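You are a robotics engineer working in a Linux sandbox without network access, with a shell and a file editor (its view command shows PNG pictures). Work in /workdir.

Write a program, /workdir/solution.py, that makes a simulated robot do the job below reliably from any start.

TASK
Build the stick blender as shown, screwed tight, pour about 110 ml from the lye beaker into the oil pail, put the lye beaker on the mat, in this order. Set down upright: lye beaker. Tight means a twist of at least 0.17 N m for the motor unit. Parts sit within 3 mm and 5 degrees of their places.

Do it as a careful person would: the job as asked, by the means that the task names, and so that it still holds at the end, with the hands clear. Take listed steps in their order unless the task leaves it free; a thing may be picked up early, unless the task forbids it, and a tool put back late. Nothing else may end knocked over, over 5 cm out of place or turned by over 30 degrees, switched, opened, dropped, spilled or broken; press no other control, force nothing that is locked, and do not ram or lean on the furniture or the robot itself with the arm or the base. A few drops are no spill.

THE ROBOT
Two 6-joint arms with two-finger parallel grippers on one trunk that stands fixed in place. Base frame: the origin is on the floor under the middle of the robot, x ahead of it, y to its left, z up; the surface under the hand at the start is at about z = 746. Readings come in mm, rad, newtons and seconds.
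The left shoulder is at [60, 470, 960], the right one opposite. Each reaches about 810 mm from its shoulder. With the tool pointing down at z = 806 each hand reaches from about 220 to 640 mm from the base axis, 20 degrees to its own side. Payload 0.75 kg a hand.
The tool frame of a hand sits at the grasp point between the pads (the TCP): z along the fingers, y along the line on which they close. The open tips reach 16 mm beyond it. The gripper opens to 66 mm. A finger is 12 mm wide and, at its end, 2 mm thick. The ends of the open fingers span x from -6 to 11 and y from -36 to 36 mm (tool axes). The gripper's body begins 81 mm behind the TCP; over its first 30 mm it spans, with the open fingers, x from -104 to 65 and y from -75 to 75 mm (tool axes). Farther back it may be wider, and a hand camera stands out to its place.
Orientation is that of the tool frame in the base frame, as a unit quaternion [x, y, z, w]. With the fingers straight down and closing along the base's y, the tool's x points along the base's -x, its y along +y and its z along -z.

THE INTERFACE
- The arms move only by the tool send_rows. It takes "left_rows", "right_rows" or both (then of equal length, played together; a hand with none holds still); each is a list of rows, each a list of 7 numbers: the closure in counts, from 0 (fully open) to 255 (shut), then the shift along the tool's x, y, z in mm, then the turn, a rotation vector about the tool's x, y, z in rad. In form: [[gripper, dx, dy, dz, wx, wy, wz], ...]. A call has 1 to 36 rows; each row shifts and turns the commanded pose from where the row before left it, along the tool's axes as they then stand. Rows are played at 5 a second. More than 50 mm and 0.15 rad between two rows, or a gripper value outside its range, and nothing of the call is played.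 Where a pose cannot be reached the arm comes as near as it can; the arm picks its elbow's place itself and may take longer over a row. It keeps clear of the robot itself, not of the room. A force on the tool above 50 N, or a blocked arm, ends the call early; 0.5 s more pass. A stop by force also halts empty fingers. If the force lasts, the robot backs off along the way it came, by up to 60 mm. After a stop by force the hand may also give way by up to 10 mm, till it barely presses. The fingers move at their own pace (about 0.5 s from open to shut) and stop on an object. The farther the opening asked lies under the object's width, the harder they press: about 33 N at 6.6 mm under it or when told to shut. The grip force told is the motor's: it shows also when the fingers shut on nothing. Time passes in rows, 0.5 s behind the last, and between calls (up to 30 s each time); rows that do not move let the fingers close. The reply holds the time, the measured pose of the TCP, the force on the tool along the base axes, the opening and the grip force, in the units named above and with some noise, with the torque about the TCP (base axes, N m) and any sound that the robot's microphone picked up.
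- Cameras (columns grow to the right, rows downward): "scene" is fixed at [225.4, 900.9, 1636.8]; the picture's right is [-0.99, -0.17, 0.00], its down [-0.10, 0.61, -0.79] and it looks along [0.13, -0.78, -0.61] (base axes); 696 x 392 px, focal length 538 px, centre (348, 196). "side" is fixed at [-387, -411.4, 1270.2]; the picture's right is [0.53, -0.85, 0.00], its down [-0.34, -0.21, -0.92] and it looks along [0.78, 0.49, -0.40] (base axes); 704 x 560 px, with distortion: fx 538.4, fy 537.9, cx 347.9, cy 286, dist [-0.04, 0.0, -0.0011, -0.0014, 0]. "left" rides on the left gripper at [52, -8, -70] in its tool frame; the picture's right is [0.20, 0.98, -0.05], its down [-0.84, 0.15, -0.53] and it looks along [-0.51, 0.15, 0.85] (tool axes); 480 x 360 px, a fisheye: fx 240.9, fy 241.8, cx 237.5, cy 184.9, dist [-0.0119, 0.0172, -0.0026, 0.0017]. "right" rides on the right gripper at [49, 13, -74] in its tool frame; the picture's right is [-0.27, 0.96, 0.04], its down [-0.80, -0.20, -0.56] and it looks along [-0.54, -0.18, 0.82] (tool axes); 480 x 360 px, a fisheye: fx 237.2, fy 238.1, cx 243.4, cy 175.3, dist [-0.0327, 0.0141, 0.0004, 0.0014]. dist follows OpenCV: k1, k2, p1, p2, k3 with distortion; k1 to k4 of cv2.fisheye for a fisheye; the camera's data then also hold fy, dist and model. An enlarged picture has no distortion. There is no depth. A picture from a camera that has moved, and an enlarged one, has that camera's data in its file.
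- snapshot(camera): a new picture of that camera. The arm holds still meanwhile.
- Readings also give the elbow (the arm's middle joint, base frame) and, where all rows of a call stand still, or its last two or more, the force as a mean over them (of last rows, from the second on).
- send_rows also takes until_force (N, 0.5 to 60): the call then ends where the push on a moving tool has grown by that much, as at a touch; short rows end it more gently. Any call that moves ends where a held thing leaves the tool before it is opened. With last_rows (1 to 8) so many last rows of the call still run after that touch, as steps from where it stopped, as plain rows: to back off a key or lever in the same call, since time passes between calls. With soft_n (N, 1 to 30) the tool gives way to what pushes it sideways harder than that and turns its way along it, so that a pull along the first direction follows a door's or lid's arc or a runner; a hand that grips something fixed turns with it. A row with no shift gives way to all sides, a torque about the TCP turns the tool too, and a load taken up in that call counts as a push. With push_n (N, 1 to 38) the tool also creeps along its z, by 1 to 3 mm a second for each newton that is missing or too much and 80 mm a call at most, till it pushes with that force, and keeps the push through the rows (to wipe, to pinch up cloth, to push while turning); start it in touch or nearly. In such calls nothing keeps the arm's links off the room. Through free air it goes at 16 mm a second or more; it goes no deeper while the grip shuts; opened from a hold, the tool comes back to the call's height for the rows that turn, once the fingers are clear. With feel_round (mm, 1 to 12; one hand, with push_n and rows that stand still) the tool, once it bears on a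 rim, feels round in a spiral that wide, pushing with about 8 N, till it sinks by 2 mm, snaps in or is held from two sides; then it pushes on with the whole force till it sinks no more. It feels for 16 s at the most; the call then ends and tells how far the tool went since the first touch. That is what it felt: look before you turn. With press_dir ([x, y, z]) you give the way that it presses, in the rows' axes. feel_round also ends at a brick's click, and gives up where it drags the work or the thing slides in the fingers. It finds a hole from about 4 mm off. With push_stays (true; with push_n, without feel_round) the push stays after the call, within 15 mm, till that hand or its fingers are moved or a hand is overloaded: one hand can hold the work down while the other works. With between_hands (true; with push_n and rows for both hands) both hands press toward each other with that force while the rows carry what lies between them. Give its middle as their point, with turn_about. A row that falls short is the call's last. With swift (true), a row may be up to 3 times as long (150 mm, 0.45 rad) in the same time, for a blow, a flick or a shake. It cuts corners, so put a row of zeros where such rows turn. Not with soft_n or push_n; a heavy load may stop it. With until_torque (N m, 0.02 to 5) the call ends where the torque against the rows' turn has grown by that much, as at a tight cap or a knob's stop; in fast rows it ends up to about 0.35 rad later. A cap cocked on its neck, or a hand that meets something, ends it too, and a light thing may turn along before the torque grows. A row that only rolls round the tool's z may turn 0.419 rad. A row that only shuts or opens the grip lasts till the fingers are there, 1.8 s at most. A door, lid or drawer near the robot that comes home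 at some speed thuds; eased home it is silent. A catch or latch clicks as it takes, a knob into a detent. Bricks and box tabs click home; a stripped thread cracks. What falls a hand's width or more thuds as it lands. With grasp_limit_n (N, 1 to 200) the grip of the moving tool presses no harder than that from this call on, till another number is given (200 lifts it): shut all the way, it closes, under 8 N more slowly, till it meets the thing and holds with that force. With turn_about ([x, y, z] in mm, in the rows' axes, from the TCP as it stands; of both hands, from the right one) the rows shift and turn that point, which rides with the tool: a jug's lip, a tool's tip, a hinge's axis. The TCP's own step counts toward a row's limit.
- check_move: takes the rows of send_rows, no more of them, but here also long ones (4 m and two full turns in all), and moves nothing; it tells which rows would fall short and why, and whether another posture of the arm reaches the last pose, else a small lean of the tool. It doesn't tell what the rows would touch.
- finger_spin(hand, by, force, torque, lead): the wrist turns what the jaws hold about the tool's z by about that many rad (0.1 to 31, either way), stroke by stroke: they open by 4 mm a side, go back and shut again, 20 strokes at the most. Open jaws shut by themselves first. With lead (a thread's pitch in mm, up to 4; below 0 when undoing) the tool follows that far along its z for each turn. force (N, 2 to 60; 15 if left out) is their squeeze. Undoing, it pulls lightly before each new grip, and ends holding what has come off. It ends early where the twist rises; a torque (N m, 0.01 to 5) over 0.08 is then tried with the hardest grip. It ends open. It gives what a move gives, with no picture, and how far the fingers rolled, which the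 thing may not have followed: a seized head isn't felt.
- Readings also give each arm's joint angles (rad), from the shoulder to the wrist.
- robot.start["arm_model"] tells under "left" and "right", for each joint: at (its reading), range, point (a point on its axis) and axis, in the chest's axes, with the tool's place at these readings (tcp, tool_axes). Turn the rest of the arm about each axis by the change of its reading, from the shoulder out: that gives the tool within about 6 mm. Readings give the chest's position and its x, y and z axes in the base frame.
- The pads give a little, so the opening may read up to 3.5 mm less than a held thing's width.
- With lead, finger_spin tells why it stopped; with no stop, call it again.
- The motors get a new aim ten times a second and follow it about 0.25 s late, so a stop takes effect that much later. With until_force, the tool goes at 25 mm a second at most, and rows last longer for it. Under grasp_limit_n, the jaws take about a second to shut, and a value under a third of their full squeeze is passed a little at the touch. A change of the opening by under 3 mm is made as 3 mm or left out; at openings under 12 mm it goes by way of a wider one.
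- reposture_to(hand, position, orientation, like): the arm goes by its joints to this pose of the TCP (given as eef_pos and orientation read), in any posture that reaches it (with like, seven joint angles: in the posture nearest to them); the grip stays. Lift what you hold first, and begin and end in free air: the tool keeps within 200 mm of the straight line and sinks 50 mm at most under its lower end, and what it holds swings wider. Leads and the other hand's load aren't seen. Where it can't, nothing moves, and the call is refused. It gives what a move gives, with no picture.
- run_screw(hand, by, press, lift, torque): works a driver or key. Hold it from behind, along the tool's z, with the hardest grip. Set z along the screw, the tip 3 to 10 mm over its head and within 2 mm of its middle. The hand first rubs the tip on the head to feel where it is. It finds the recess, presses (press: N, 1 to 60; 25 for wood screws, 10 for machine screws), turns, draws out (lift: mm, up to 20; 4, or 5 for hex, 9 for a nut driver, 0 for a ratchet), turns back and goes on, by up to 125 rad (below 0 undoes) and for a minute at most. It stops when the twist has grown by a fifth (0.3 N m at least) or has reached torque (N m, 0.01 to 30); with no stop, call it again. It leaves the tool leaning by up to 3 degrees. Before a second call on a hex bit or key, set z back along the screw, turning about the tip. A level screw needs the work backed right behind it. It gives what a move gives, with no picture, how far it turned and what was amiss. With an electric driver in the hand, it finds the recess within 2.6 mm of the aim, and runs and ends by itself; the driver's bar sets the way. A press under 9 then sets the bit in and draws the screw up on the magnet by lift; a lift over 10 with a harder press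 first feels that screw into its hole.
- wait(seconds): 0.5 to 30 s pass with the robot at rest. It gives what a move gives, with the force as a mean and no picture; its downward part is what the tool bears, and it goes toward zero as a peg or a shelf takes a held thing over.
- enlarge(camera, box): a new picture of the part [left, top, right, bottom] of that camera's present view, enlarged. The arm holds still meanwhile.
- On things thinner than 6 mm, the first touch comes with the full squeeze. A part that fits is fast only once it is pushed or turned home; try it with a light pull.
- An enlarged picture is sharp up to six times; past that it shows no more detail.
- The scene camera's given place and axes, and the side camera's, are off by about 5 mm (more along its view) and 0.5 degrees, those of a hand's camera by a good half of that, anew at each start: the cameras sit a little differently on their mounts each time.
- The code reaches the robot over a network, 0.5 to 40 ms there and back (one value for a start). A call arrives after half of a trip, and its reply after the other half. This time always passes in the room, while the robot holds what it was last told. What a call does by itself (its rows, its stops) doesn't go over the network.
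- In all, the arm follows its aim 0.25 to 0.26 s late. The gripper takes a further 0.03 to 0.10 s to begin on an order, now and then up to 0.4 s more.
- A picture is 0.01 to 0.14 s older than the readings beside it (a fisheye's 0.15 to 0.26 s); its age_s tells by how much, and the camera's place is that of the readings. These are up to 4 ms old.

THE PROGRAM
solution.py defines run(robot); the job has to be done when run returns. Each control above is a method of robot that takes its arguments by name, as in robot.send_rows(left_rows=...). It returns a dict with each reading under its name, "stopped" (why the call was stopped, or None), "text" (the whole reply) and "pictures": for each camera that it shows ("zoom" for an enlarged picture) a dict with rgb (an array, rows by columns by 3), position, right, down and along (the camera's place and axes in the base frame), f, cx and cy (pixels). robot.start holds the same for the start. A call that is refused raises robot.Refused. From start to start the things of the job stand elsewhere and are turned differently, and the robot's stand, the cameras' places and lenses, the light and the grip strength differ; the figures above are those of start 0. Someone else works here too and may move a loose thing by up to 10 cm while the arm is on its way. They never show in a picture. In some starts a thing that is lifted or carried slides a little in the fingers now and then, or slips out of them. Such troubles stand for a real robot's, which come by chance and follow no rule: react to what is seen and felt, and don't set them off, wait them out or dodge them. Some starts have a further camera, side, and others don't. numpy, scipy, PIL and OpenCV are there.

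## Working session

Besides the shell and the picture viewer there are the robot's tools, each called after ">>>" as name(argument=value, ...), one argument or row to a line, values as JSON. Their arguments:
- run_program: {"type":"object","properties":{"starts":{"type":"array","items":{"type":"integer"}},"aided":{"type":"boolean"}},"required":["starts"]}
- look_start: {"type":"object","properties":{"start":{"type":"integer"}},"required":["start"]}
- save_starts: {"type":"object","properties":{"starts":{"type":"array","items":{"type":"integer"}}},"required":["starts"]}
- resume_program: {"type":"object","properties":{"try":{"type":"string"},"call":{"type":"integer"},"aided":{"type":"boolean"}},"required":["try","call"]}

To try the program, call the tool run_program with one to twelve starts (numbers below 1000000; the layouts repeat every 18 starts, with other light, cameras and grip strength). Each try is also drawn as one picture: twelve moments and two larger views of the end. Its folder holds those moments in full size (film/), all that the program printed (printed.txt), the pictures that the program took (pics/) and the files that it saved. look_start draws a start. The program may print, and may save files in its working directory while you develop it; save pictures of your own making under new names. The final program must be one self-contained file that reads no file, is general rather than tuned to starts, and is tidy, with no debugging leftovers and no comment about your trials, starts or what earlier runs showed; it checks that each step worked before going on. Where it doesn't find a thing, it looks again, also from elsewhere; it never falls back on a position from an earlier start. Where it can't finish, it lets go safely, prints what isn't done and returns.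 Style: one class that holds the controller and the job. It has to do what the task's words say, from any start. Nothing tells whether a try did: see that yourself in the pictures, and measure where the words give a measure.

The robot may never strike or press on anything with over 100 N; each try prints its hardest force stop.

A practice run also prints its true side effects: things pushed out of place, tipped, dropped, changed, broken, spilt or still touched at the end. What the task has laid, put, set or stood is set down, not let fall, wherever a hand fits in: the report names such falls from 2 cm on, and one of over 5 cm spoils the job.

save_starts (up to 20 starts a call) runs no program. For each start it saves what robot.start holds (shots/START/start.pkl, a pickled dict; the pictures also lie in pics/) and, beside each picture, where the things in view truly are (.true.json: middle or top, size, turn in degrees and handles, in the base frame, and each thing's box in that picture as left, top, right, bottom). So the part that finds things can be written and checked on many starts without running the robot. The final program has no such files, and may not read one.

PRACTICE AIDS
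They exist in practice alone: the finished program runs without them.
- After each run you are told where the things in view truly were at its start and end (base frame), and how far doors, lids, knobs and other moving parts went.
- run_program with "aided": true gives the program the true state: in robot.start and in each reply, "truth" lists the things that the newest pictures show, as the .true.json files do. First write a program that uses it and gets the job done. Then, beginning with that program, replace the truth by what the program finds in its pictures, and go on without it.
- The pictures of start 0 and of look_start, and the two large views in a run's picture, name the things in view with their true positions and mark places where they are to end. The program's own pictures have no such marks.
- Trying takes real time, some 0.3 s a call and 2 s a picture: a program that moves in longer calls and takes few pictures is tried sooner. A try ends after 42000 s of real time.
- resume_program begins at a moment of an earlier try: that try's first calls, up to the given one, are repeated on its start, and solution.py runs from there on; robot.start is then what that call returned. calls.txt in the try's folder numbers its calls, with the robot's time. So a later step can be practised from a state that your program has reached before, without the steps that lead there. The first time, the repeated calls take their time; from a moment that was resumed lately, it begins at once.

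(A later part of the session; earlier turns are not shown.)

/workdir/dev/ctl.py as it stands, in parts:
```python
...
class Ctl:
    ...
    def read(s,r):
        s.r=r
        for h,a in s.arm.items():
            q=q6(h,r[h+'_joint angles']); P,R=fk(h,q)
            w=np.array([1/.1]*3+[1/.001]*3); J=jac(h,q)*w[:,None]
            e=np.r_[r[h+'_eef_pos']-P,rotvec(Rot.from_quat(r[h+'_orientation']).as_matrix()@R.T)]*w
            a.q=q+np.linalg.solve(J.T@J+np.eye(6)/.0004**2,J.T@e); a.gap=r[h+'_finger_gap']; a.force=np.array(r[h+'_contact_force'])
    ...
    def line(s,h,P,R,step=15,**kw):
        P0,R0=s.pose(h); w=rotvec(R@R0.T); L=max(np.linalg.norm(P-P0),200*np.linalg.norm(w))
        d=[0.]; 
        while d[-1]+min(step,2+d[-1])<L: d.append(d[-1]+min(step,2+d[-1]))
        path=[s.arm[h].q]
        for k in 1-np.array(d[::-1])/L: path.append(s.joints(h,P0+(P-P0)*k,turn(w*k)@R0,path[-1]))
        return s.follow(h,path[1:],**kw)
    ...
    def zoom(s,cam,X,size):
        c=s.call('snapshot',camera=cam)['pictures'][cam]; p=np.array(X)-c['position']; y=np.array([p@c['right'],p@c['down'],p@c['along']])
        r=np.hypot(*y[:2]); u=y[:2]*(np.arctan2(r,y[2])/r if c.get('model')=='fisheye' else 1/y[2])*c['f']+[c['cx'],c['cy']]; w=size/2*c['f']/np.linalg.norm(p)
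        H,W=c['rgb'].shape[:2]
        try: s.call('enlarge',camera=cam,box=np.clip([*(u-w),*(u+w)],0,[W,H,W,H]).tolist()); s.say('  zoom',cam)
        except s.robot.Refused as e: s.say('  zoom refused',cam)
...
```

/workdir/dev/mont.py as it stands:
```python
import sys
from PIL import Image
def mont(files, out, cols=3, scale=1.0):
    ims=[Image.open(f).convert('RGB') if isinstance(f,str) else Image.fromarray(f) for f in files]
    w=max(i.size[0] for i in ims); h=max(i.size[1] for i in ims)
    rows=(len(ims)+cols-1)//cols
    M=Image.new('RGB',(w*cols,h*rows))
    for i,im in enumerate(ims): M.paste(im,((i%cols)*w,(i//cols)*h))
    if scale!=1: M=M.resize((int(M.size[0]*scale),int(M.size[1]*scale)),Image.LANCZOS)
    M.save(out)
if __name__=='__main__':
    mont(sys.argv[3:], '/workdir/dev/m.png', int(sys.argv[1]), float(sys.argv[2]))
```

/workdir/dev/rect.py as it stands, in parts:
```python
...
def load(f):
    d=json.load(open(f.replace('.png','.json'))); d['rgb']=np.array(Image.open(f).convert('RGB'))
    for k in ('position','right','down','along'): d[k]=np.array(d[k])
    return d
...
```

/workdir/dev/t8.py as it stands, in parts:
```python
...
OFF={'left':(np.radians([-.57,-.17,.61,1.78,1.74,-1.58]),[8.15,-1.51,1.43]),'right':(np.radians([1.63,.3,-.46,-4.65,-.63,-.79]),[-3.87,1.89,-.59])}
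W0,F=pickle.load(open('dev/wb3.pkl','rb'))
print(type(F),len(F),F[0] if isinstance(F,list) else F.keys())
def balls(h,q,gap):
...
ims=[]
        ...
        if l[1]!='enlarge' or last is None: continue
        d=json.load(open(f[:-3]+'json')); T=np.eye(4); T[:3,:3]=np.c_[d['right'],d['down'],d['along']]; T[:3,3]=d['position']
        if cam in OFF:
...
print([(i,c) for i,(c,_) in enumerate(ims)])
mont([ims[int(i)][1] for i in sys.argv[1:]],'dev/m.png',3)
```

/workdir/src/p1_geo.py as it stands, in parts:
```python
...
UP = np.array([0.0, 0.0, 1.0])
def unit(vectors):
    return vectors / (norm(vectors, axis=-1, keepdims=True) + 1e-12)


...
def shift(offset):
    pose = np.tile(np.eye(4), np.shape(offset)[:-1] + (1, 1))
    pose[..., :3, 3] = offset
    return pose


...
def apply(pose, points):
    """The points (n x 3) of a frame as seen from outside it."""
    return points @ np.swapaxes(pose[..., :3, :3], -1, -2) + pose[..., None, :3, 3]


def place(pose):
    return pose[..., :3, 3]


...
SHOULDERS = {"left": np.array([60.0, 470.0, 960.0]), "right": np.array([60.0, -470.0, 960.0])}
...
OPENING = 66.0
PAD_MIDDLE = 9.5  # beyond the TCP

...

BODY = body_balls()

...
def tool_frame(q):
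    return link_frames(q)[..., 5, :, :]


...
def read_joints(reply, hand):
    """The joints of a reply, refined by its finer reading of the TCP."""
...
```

>>> run_program(
  starts=[3],
  aided=true,
)

```text
start 3: the program ran to its end; ended at 17 s after 21 calls; force stops 0; side effects: none; picture: runs/024_start3/film.png
truly, at the start (base frame, mm): beater rod middle [270.0, 382.0, 822.0], turned 62.0 degrees; blender shaft middle [263.0, 10.0, 819.0], turned -174.0 degrees; drive coupling middle [425.0, 392.0, 759.0], turned 95.0 degrees; motor unit middle [454.0, 273.0, 776.0], turned -17.0 degrees; battery pack middle [300.0, 90.0, 773.0], turned -52.0 degrees; lye beaker middle [345.0, -174.0, 797.0], turned 52.0 degrees; oil pail middle [483.0, -119.0, 797.0], turned 90.0 degrees; mat top [520.0, -259.0, 752.0], turned -80.0 degrees
truly, at the end (base frame, mm): beater rod middle [270.0, 382.0, 822.0], turned 62.0 degrees; blender shaft middle [263.0, 10.0, 819.0], turned -174.0 degrees; drive coupling middle [425.0, 392.0, 759.0], turned 95.0 degrees; motor unit middle [454.0, 273.0, 776.0], turned -17.0 degrees; battery pack middle [300.0, 90.0, 773.0], turned -52.0 degrees; lye beaker middle [345.0, -174.0, 797.0], turned 52.0 degrees; oil pail middle [483.0, -119.0, 797.0], turned 90.0 degrees; mat top [520.0, -259.0, 752.0], turned -80.0 degrees; cocoa butter tub middle [719.0, 633.0, 802.0], turned -93.0 degrees; mica jar middle [749.0, 540.0, 774.0], turned -116.0 degrees
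```

```bash
cd /workdir && cat > dev/t9.py <<'E'
exec(open('dev/t8.py').read().split('ims=[]')[0].replace('print(type','(type'))
R=pickle.load(open('runs/024_start3/r.pkl','rb')); ims=[]
for k,(f,last) in enumerate(zip(sorted(glob.glob('runs/024_start3/pics/*zoom.png')),R)):
    d=json.load(open(f[:-3]+'json')); T=np.eye(4); T[:3,:3]=np.c_[d['right'],d['down'],d['along']]; T[:3,3]=d['position']; cam='right'
    q=read_joints(last,cam); tcp=shift(SHOULDERS[cam]+OFF[cam][1])@tool_frame(q+OFF[cam][0])
    if k==6: T=tcp@inv(shift(SHOULDERS[cam])@tool_frame(q))@T
    else: p,Rr=min(F,key=lambda a:norm(a[0]-d['position'])); T[:3,:3]=Rr; T[:3,3]=p
    im=np.array(Image.open(f).convert('RGB')); im=(255*(im/255)**.5).astype(np.uint8)
    def px(P): P=apply(inv(T),np.array(P,float)); return [tuple(map(int,u)) for u in P[:,:2]/P[:,2:]*d['f']+[d['cx'],d['cy']]]
    if k<4:
        st,ua,za=(10,range(-50,51,10),range(-90,21,10)) if k%2==0 else (40,range(-120,121,40),range(-240,21,40))
        pt=lambda u,z:[u,-35*(k==0),z] if k<2 else [0,u,z]
        for u in ua:
            a,b=px(apply(tcp,np.array([pt(u,za[0]),pt(u,za[-1])]))); cv2.line(im,a,b,(255,255,0) if u else (255,0,0),1); cv2.putText(im,str(u),b,0,.4,(255,0,0),1)
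        for z in za:
            a,b=px(apply(tcp,np.array([pt(ua[0],z),pt(ua[-1],z)]))); cv2.line(im,a,b,(255,255,0) if z else (255,0,0),1); cv2.putText(im,str(z),b,0,.4,(0,0,255),1)
    else:
        for z,col in ((749,(255,255,0)),(835,(255,0,0))):
            for x in (140,160,180,200,220):
                a,b=px([[x,-100,z],[x,300,z]]); cv2.line(im,a,b,col,1); cv2.putText(im,str(x),px([[x,x-100,z]])[0],0,.4,col,1)
    ims.append(im)
mont(ims[:4],'dev/m.png',2); mont(ims[4:],'dev/m2.png',3)
E
python3 dev/t9.py
```

```text
(no output)
```

View /workdir/dev/m.png

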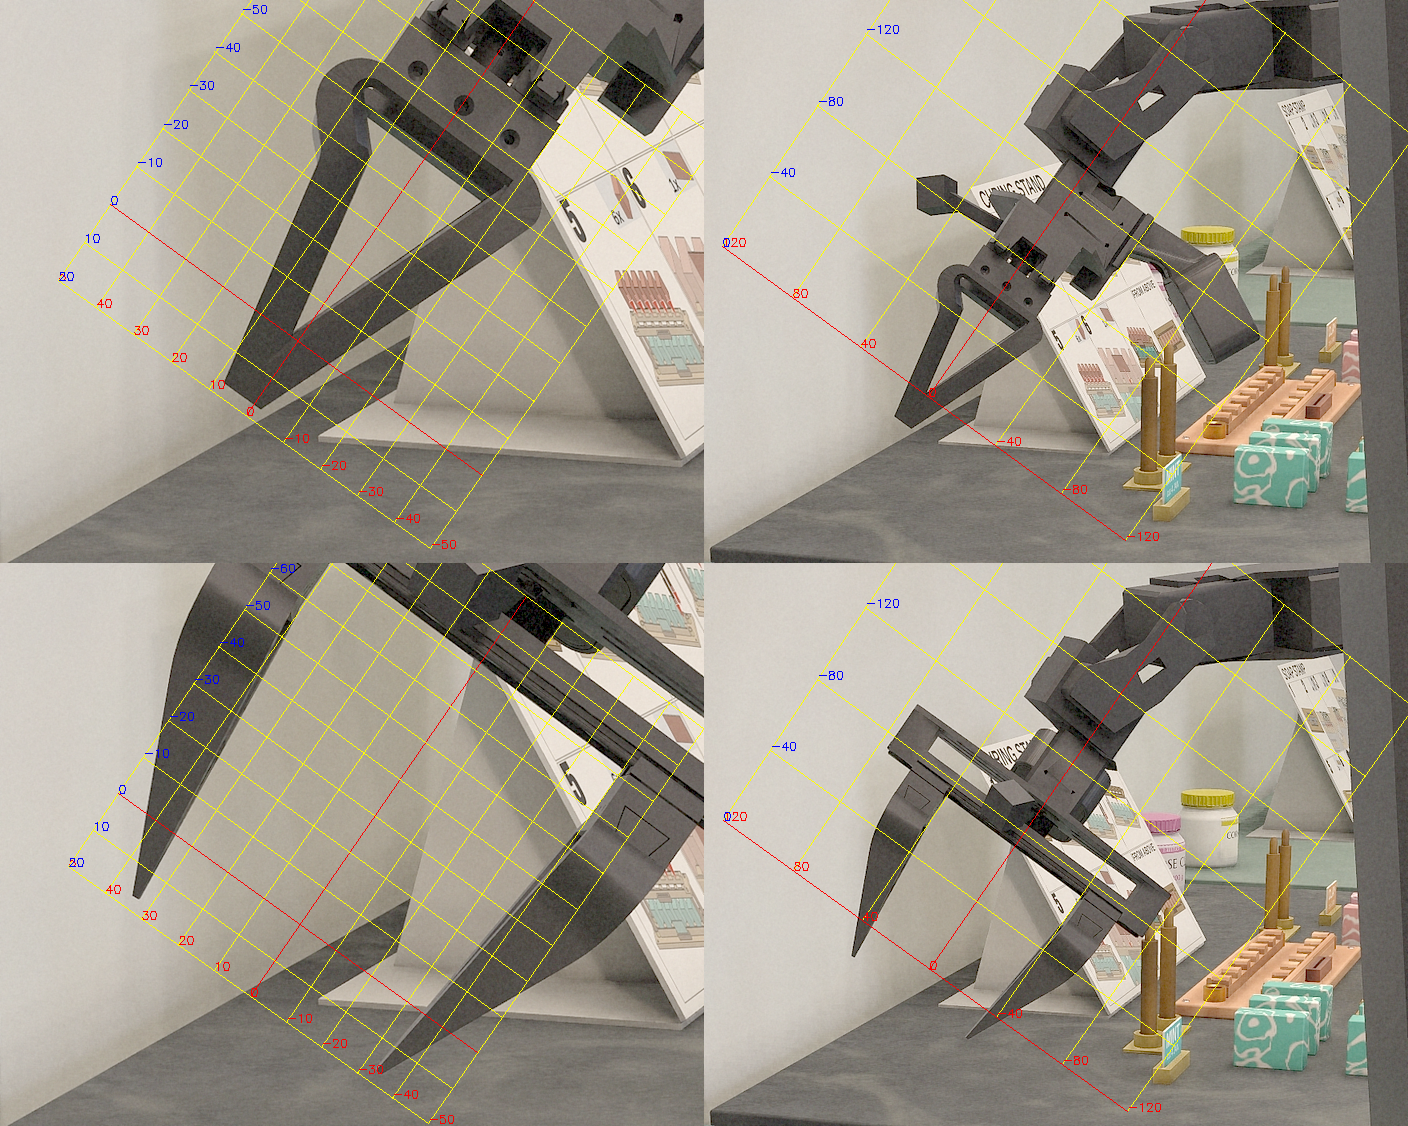

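View /workdir/dev/m2.png

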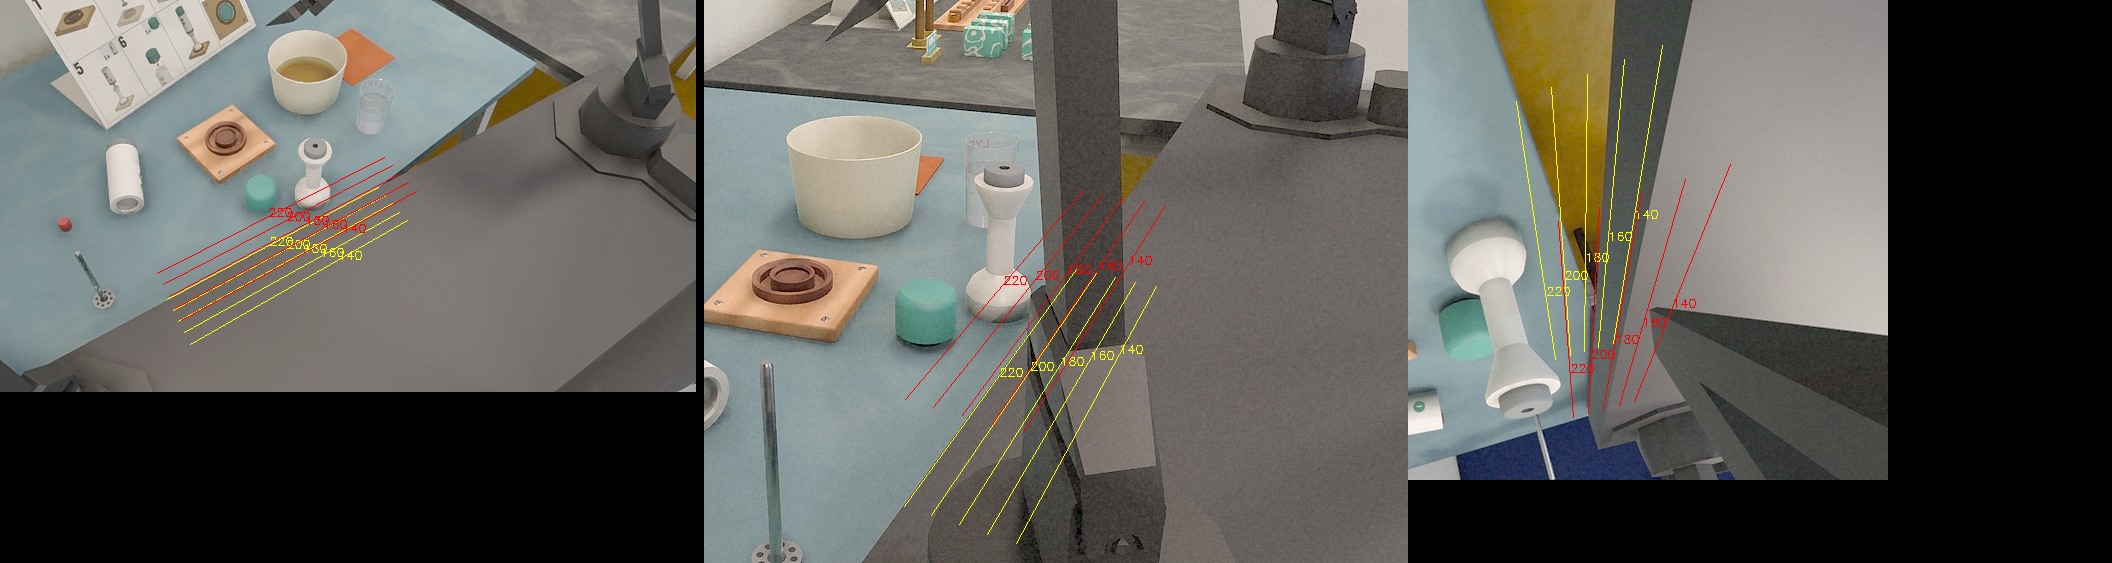

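```bash
cd /workdir/src && python3 - <<'E'
s=open('p1_geo.py').read()
a=s.index('PAD_MIDDLE'); b=s.index('BODY = body_balls()')
s=s[:a]+'''PAD = np.array([3.0, 0.0, 9.5])  # the middle of the flat pads, in the tool frame
PLATFORM = np.array([[-400, -700, 790], [181, 700, 836]])  # two corners, in the base frame


def body_balls():
    """Balls that cover an arm: link, centre in that link's frame, radius, and the jaw that carries them."""
    balls = [(0, 0, 0, -95, 75, 0)]
    balls += [(1, -0.2 * z, 0, z, 42, 0) for z in range(0, 300, 48)]
    balls += [(2, 0, 0, z, 48 if z < 100 else 36, 0) for z in range(0, 301, 43)]
    balls += [(4, 0, 0, z, 33, 0) for z in (35, 70)]
    balls += [(5, x, y, -81, 20, 0) for x in (-12, 12) for y in (-62, -31, 0, 31, 62)]
    balls += [(5, -42, 0, -120, 28, 0), (5, -82, 0, -124, 33, 0), (5, 53, 0, -79, 22, 0)]
    finger = [(4.5, 3, 14.5, 5), (6, 4, 7, 5), (0, 4, 7, 5), (2, 6, -2, 9), (6, 10, -15, 9), (-4, 10, -15, 9),
              (7, 14, -31, 12), (-7, 14, -31, 12), (15, 16, -51, 15), (-11, 16, -51, 15)]
    balls += [(5, x, y * jaw, z, radius, jaw) for jaw in (-1, 1) for x, y, z, radius in finger]
    balls = np.array(balls, float)
    return Record(link=balls[:, 0].astype(int), centre=balls[:, 1:4], radius=balls[:, 4], jaw=balls[:, 5])


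'''+s[b:]
open('p1_geo.py','w').write(s)
E
cat > p2_vis.py <<'E'

# -------------------------------------------------------------------------------------- the things

RING, WALL = 1, 2  # a corner of a profile shows as a circle; the wall above it shows as a contour


def shape(profile=(), slab=None):
    """A body of revolution (rows of radius, height, marks) and/or a slab (half width, half depth, height)."""
    profile = np.array(profile, float).reshape(-1, 3)
    corners = np.vstack([profile[:, :2]] + ([] if slab is None else [[np.hypot(*slab[:2]), slab[2]]]))
    return Record(profile=profile, slab=None if slab is None else np.array(slab, float),
                  radius=corners[:, 0].max(), height=corners[:, 1].max())


SHAPES = {
    "pail": shape([(0, 0, 0), (64, 0, WALL), (74, 95.3, RING), (72, 95.3, 0), (62, 3, 0), (0, 3, 0)]),
    "jig": shape([(38, 16, RING | WALL), (38, 26, RING), (33, 26, RING), (31, 16, 0), (21, 16, WALL), (21, 28, 0),
                  (17.5, 28, 0), (16.5, 24, 0), (0, 24, 0)], slab=(64.8, 64.8, 14.6)),
    "mat": shape(slab=(65, 65, 3)),
    "leaflet": shape(slab=(143, 198, 0.5)),
    "shaft": shape([(28, 0, 0), (30, 0, RING | WALL), (30, 18, RING | WALL), (26, 28, WALL), (12.5, 40, RING | WALL),
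                    (12.5, 95, RING | WALL), (26, 124, 0), (26, 128, RING), (18, 128, RING | WALL), (18, 138.5, 0),
                    (16.5, 140, RING), (4.5, 140, RING), (4.5, 120, 0)]),
    "motor": shape([(0, 14, 0), (19, 14, 0), (19.5, 0, 0), (27, 0, RING | WALL), (27, 13.5, RING | WALL),
                    (27, 125, RING), (19.4, 125, RING), (18, 115, 0), (0, 115, 0)]),
    "battery": shape([(0, 0, 0), (17, 0, 0), (17, 10, 0), (27, 10, RING | WALL), (27, 43, 0), (22, 48, RING),
                      (0, 48, 0)]),
    "rod": shape([(0, 0, 0), (16, 0, 0), (16, 3, RING), (6, 3, 0), (4, 9, WALL), (4, 143.5, RING), (2.3, 146, 0),
                  (0, 146, 0)]),
    "coupling": shape([(0, 0, 0), (9.6, 0, RING | WALL), (9.6, 17.5, 0), (7.6, 20, RING), (0, 20, 0)]),
    "beaker": shape([(25.3, 0, RING | WALL), (28, 95.3, RING)]),
}


def outline(form, eye, spacing):
    """Points on the edges that a shape turns to the eye, and the edges' directions, in the shape's frame."""
    points, directions = [], []

    def add_line(start, end):
        count = max(2, int(norm(end - start) / spacing))
        points.append(start + np.outer((np.arange(count) + 0.5) / count, end - start))
        directions.append(np.tile(unit(end - start), (count, 1)))

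    def spoke(angle):
        return np.stack([np.cos(angle), np.sin(angle), 0 * angle], -1)

    bearing = np.arctan2(eye[Y], eye[X])
    for (radius, z, marks), (next_radius, next_z, _) in zip(form.profile, np.roll(form.profile, -1, 0)):
        if int(marks) & RING:
            angles = bearing + np.linspace(0, 2 * np.pi, max(4, int(2 * np.pi * radius / spacing)), endpoint=False)
            points.append(radius * spoke(angles) + z * UP)
            directions.append(spoke(angles + np.pi / 2))
        if int(marks) & WALL:
            grazing = (radius + (next_radius - radius) / (next_z - z) * (eye[Z] - z)) / (norm(eye[:2]) + 1e-9)
            for side in (-1, 1) if abs(grazing) < 1 else ():
                out = spoke(bearing + side * np.arccos(grazing))
                add_line(radius * out + z * UP, next_radius * out + next_z * UP)
    if form.slab is not None:
        corners = form.slab * [[1, 1, 1], [-1, 1, 1], [-1, -1, 1], [1, -1, 1]]
        for start, end in zip(corners, np.roll(corners, 1, 0)):
            add_line(start, end)
    points, directions = np.vstack(points), np.vstack(directions)
    shown = ~hides(form, points, eye)
    return points[shown], directions[shown]


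def hides(form, points, eye, swell=-0.05):
    """Which of the points a shape hides from the eye; all is given in the shape's frame."""
    rays = unit(eye - points)
    (x, y, z), (dx, dy, dz) = points.T[..., None], rays.T[..., None]
    (radius, low), (next_radius, high) = form.profile[:-1, :2].T, form.profile[1:, :2].T
    high = np.where(high == low, high + 0.05, high)
    slope = (next_radius - radius) / (high - low)
    width = radius + swell + slope * (z - low)
    a, b, c = dx * dx + dy * dy - (slope * dz) ** 2, x * dx + y * dy - width * slope * dz, x * x + y * y - width ** 2
    hidden = np.zeros(len(points), bool)
    with np.errstate(all="ignore"):
        for side in (-1, 1):
            way = (side * np.sqrt(b * b - a * c) - b) / a
            hidden |= ((way > 1.5) & ((z + way * dz - low) * (z + way * dz - high) < 0)).any(1)
        if form.slab is not None:
            faces = np.array([form.slab * [-1, -1, 0] - points, form.slab - points]) / rays
            hidden |= faces.max(0).min(1) > np.maximum(faces.min(0).max(1), 1.5)
    return hidden


def distance_to(form, points):
    """How far points (in the shape's frame) are from the cylinders and the box that enclose a shape."""
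    def beyond(*excess):
        return np.sqrt(sum(np.maximum(part, 0) ** 2 for part in excess)) + np.minimum(np.maximum.reduce(excess), 0)

    x, y, z = np.moveaxis(points, -1, 0)
    across = np.hypot(x, y)
    distances = [beyond(across - max(radius, next_radius), np.maximum(low - z, z - high))
                 for (radius, low, _), (next_radius, high, _) in zip(form.profile, form.profile[1:]) if high > low]
    if form.slab is not None:
        distances.append(beyond(abs(x) - form.slab[X], abs(y) - form.slab[Y], np.maximum(-z, z - form.slab[Z])))
    return np.minimum.reduce(distances)


def behind_balls(points, eye, centres, radii):
    """Which of the points the balls hide from the eye."""
    rays, centres = points - eye, centres - eye
    along = unit(rays) @ centres.T
    inside = (centres ** 2).sum(1) - along ** 2 < radii ** 2
    return (inside & (along > 1.5 * radii) & (along < norm(rays, axis=-1)[..., None])).any(-1)


# ------------------------------------------------------------------------------------ the pictures

COLOUR_STEP = 0.02  # of the Lab values that a picture keeps
FIELD_LEVELS = 6


def picture_pose(picture):
    pose = shift(picture["position"])
    pose[:3, :3] = Rotation.from_matrix(np.column_stack([picture[axis] for axis in ("right", "down", "along")])).as_matrix()
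    return pose


def develop(picture):
    """The colours of an enlarged picture and, from fine to coarse, its fields of edge directions.

    A field holds the doubled angle of the edges' normals as a vector, 127 long at a clear edge.
    """
    colours = cv2.cvtColor(picture["rgb"].astype(np.float32) / 255, cv2.COLOR_RGB2Lab)
    colours = cv2.GaussianBlur(colours, (0, 0), 0.9) * np.float32([1, 1.3, 1.3])
    dx, dy = cv2.Sobel(colours, -1, 1, 0) / 8, cv2.Sobel(colours, -1, 0, 1) / 8
    energy = (dx * dx + dy * dy).sum(2)
    grain = max(0.3, float(np.sqrt(np.median(energy[colours[..., 0] >= np.percentile(colours[..., 0], 30)]))))
    field = np.dstack([(dx * dx - dy * dy).sum(2), 2 * (dx * dy).sum(2)]) / (energy + (2.5 * grain) ** 2)[..., None]
    fields = []
    for level in range(FIELD_LEVELS):
        strong = field * max(2, 1.2 * 2 ** level)
        fields.append((127 * strong / np.sqrt(1 + (strong ** 2).sum(2, keepdims=True))).astype(np.int8))
        field = cv2.pyrDown(field)
    return Record(colours=(colours / COLOUR_STEP).astype(np.int16), fields=fields, grain=grain, focal=picture["f"],
                  centre=np.array([picture["cx"], picture["cy"]]) - 0.5, size=np.array(energy.shape[::-1]))


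def project(look, points):
    """The pixels of points that are given in the camera's frame."""
    return points[..., :2] * (look.focal / np.maximum(points[..., 2:], 1e-3)) + look.centre


def in_frame(look, pixels):
    return ((pixels > 3) & (pixels < look.size - 4)).all(-1)


def edge_normals(look, points, directions):
    along = unit(project(look, points + 0.1 * directions) - project(look, points))
    return along[:, ::-1] * [-1, 1]


def colours_at(look, pixels):
    spots = pixels.reshape(len(pixels), -1, 2).astype(np.float32)
    colours = cv2.remap(look.colours, spots, None, cv2.INTER_LINEAR, borderMode=cv2.BORDER_REPLICATE)
    return colours.reshape(pixels.shape[:-1] + (3,)) * COLOUR_STEP


def edge_support(look, pixels, normals, blur):
    """From -1 to 1: whether an edge with that normal runs within about blur pixels of each place."""
    level = int(np.clip(np.round(np.log2(blur) + 0.6), 0, FIELD_LEVELS - 1))
    field = look.fields[level]
    column, row = np.moveaxis(np.clip(pixels / 2 ** level + 0.5, 0, np.array(field.shape[1::-1]) - 1).astype(int), -1, 0)
    found = field[row, column]
    nx, ny = normals.T
    return (found[..., 0] * (nx * nx - ny * ny) + found[..., 1] * (2 * nx * ny)) / 127


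def nearest_edges(look, pixels, normals, reach):
    """How many pixels along each normal the likeliest edge lies, and how clear it is (0 to 1)."""
    steps = np.arange(-int(2.5 * reach) - 3, int(2.5 * reach) + 4)
    spots = (pixels[:, None, None] + steps[:, None, None] * normals[:, None, None]
             + np.array([-2.0, 0.0, 2.0])[:, None] * (normals[:, ::-1] * [1, -1])[:, None, None])
    strips = colours_at(look, spots)
    across = norm((strips[:, 2:] - strips[:, :-2]).mean(2), axis=2) / 2
    lengthwise = norm(strips[:, 2:-2, 2] - strips[:, 2:-2, 0], axis=2) / 4
    before, middle, after = across[:, :-2], across[:, 1:-1], across[:, 2:]
    peaks = (middle >= before) & (middle > after) & (middle > 2 * lengthwise)
    clearness = peaks * np.clip(middle / (3 * look.grain) - 0.5, 0, 1)
    best = (np.sqrt(middle) * clearness * np.exp(-0.5 * (steps[2:-2] / reach) ** 2)).argmax(1)
    before, middle, after, clearness = (values[np.arange(len(best)), best] for values in (before, middle, after, clearness))
    return steps[2:-2][best] + np.clip((before - after) / np.minimum(2 * (before + after) - 4 * middle, -1e-6), -0.5, 0.5), clearness

E
```

```text
(no output)
```

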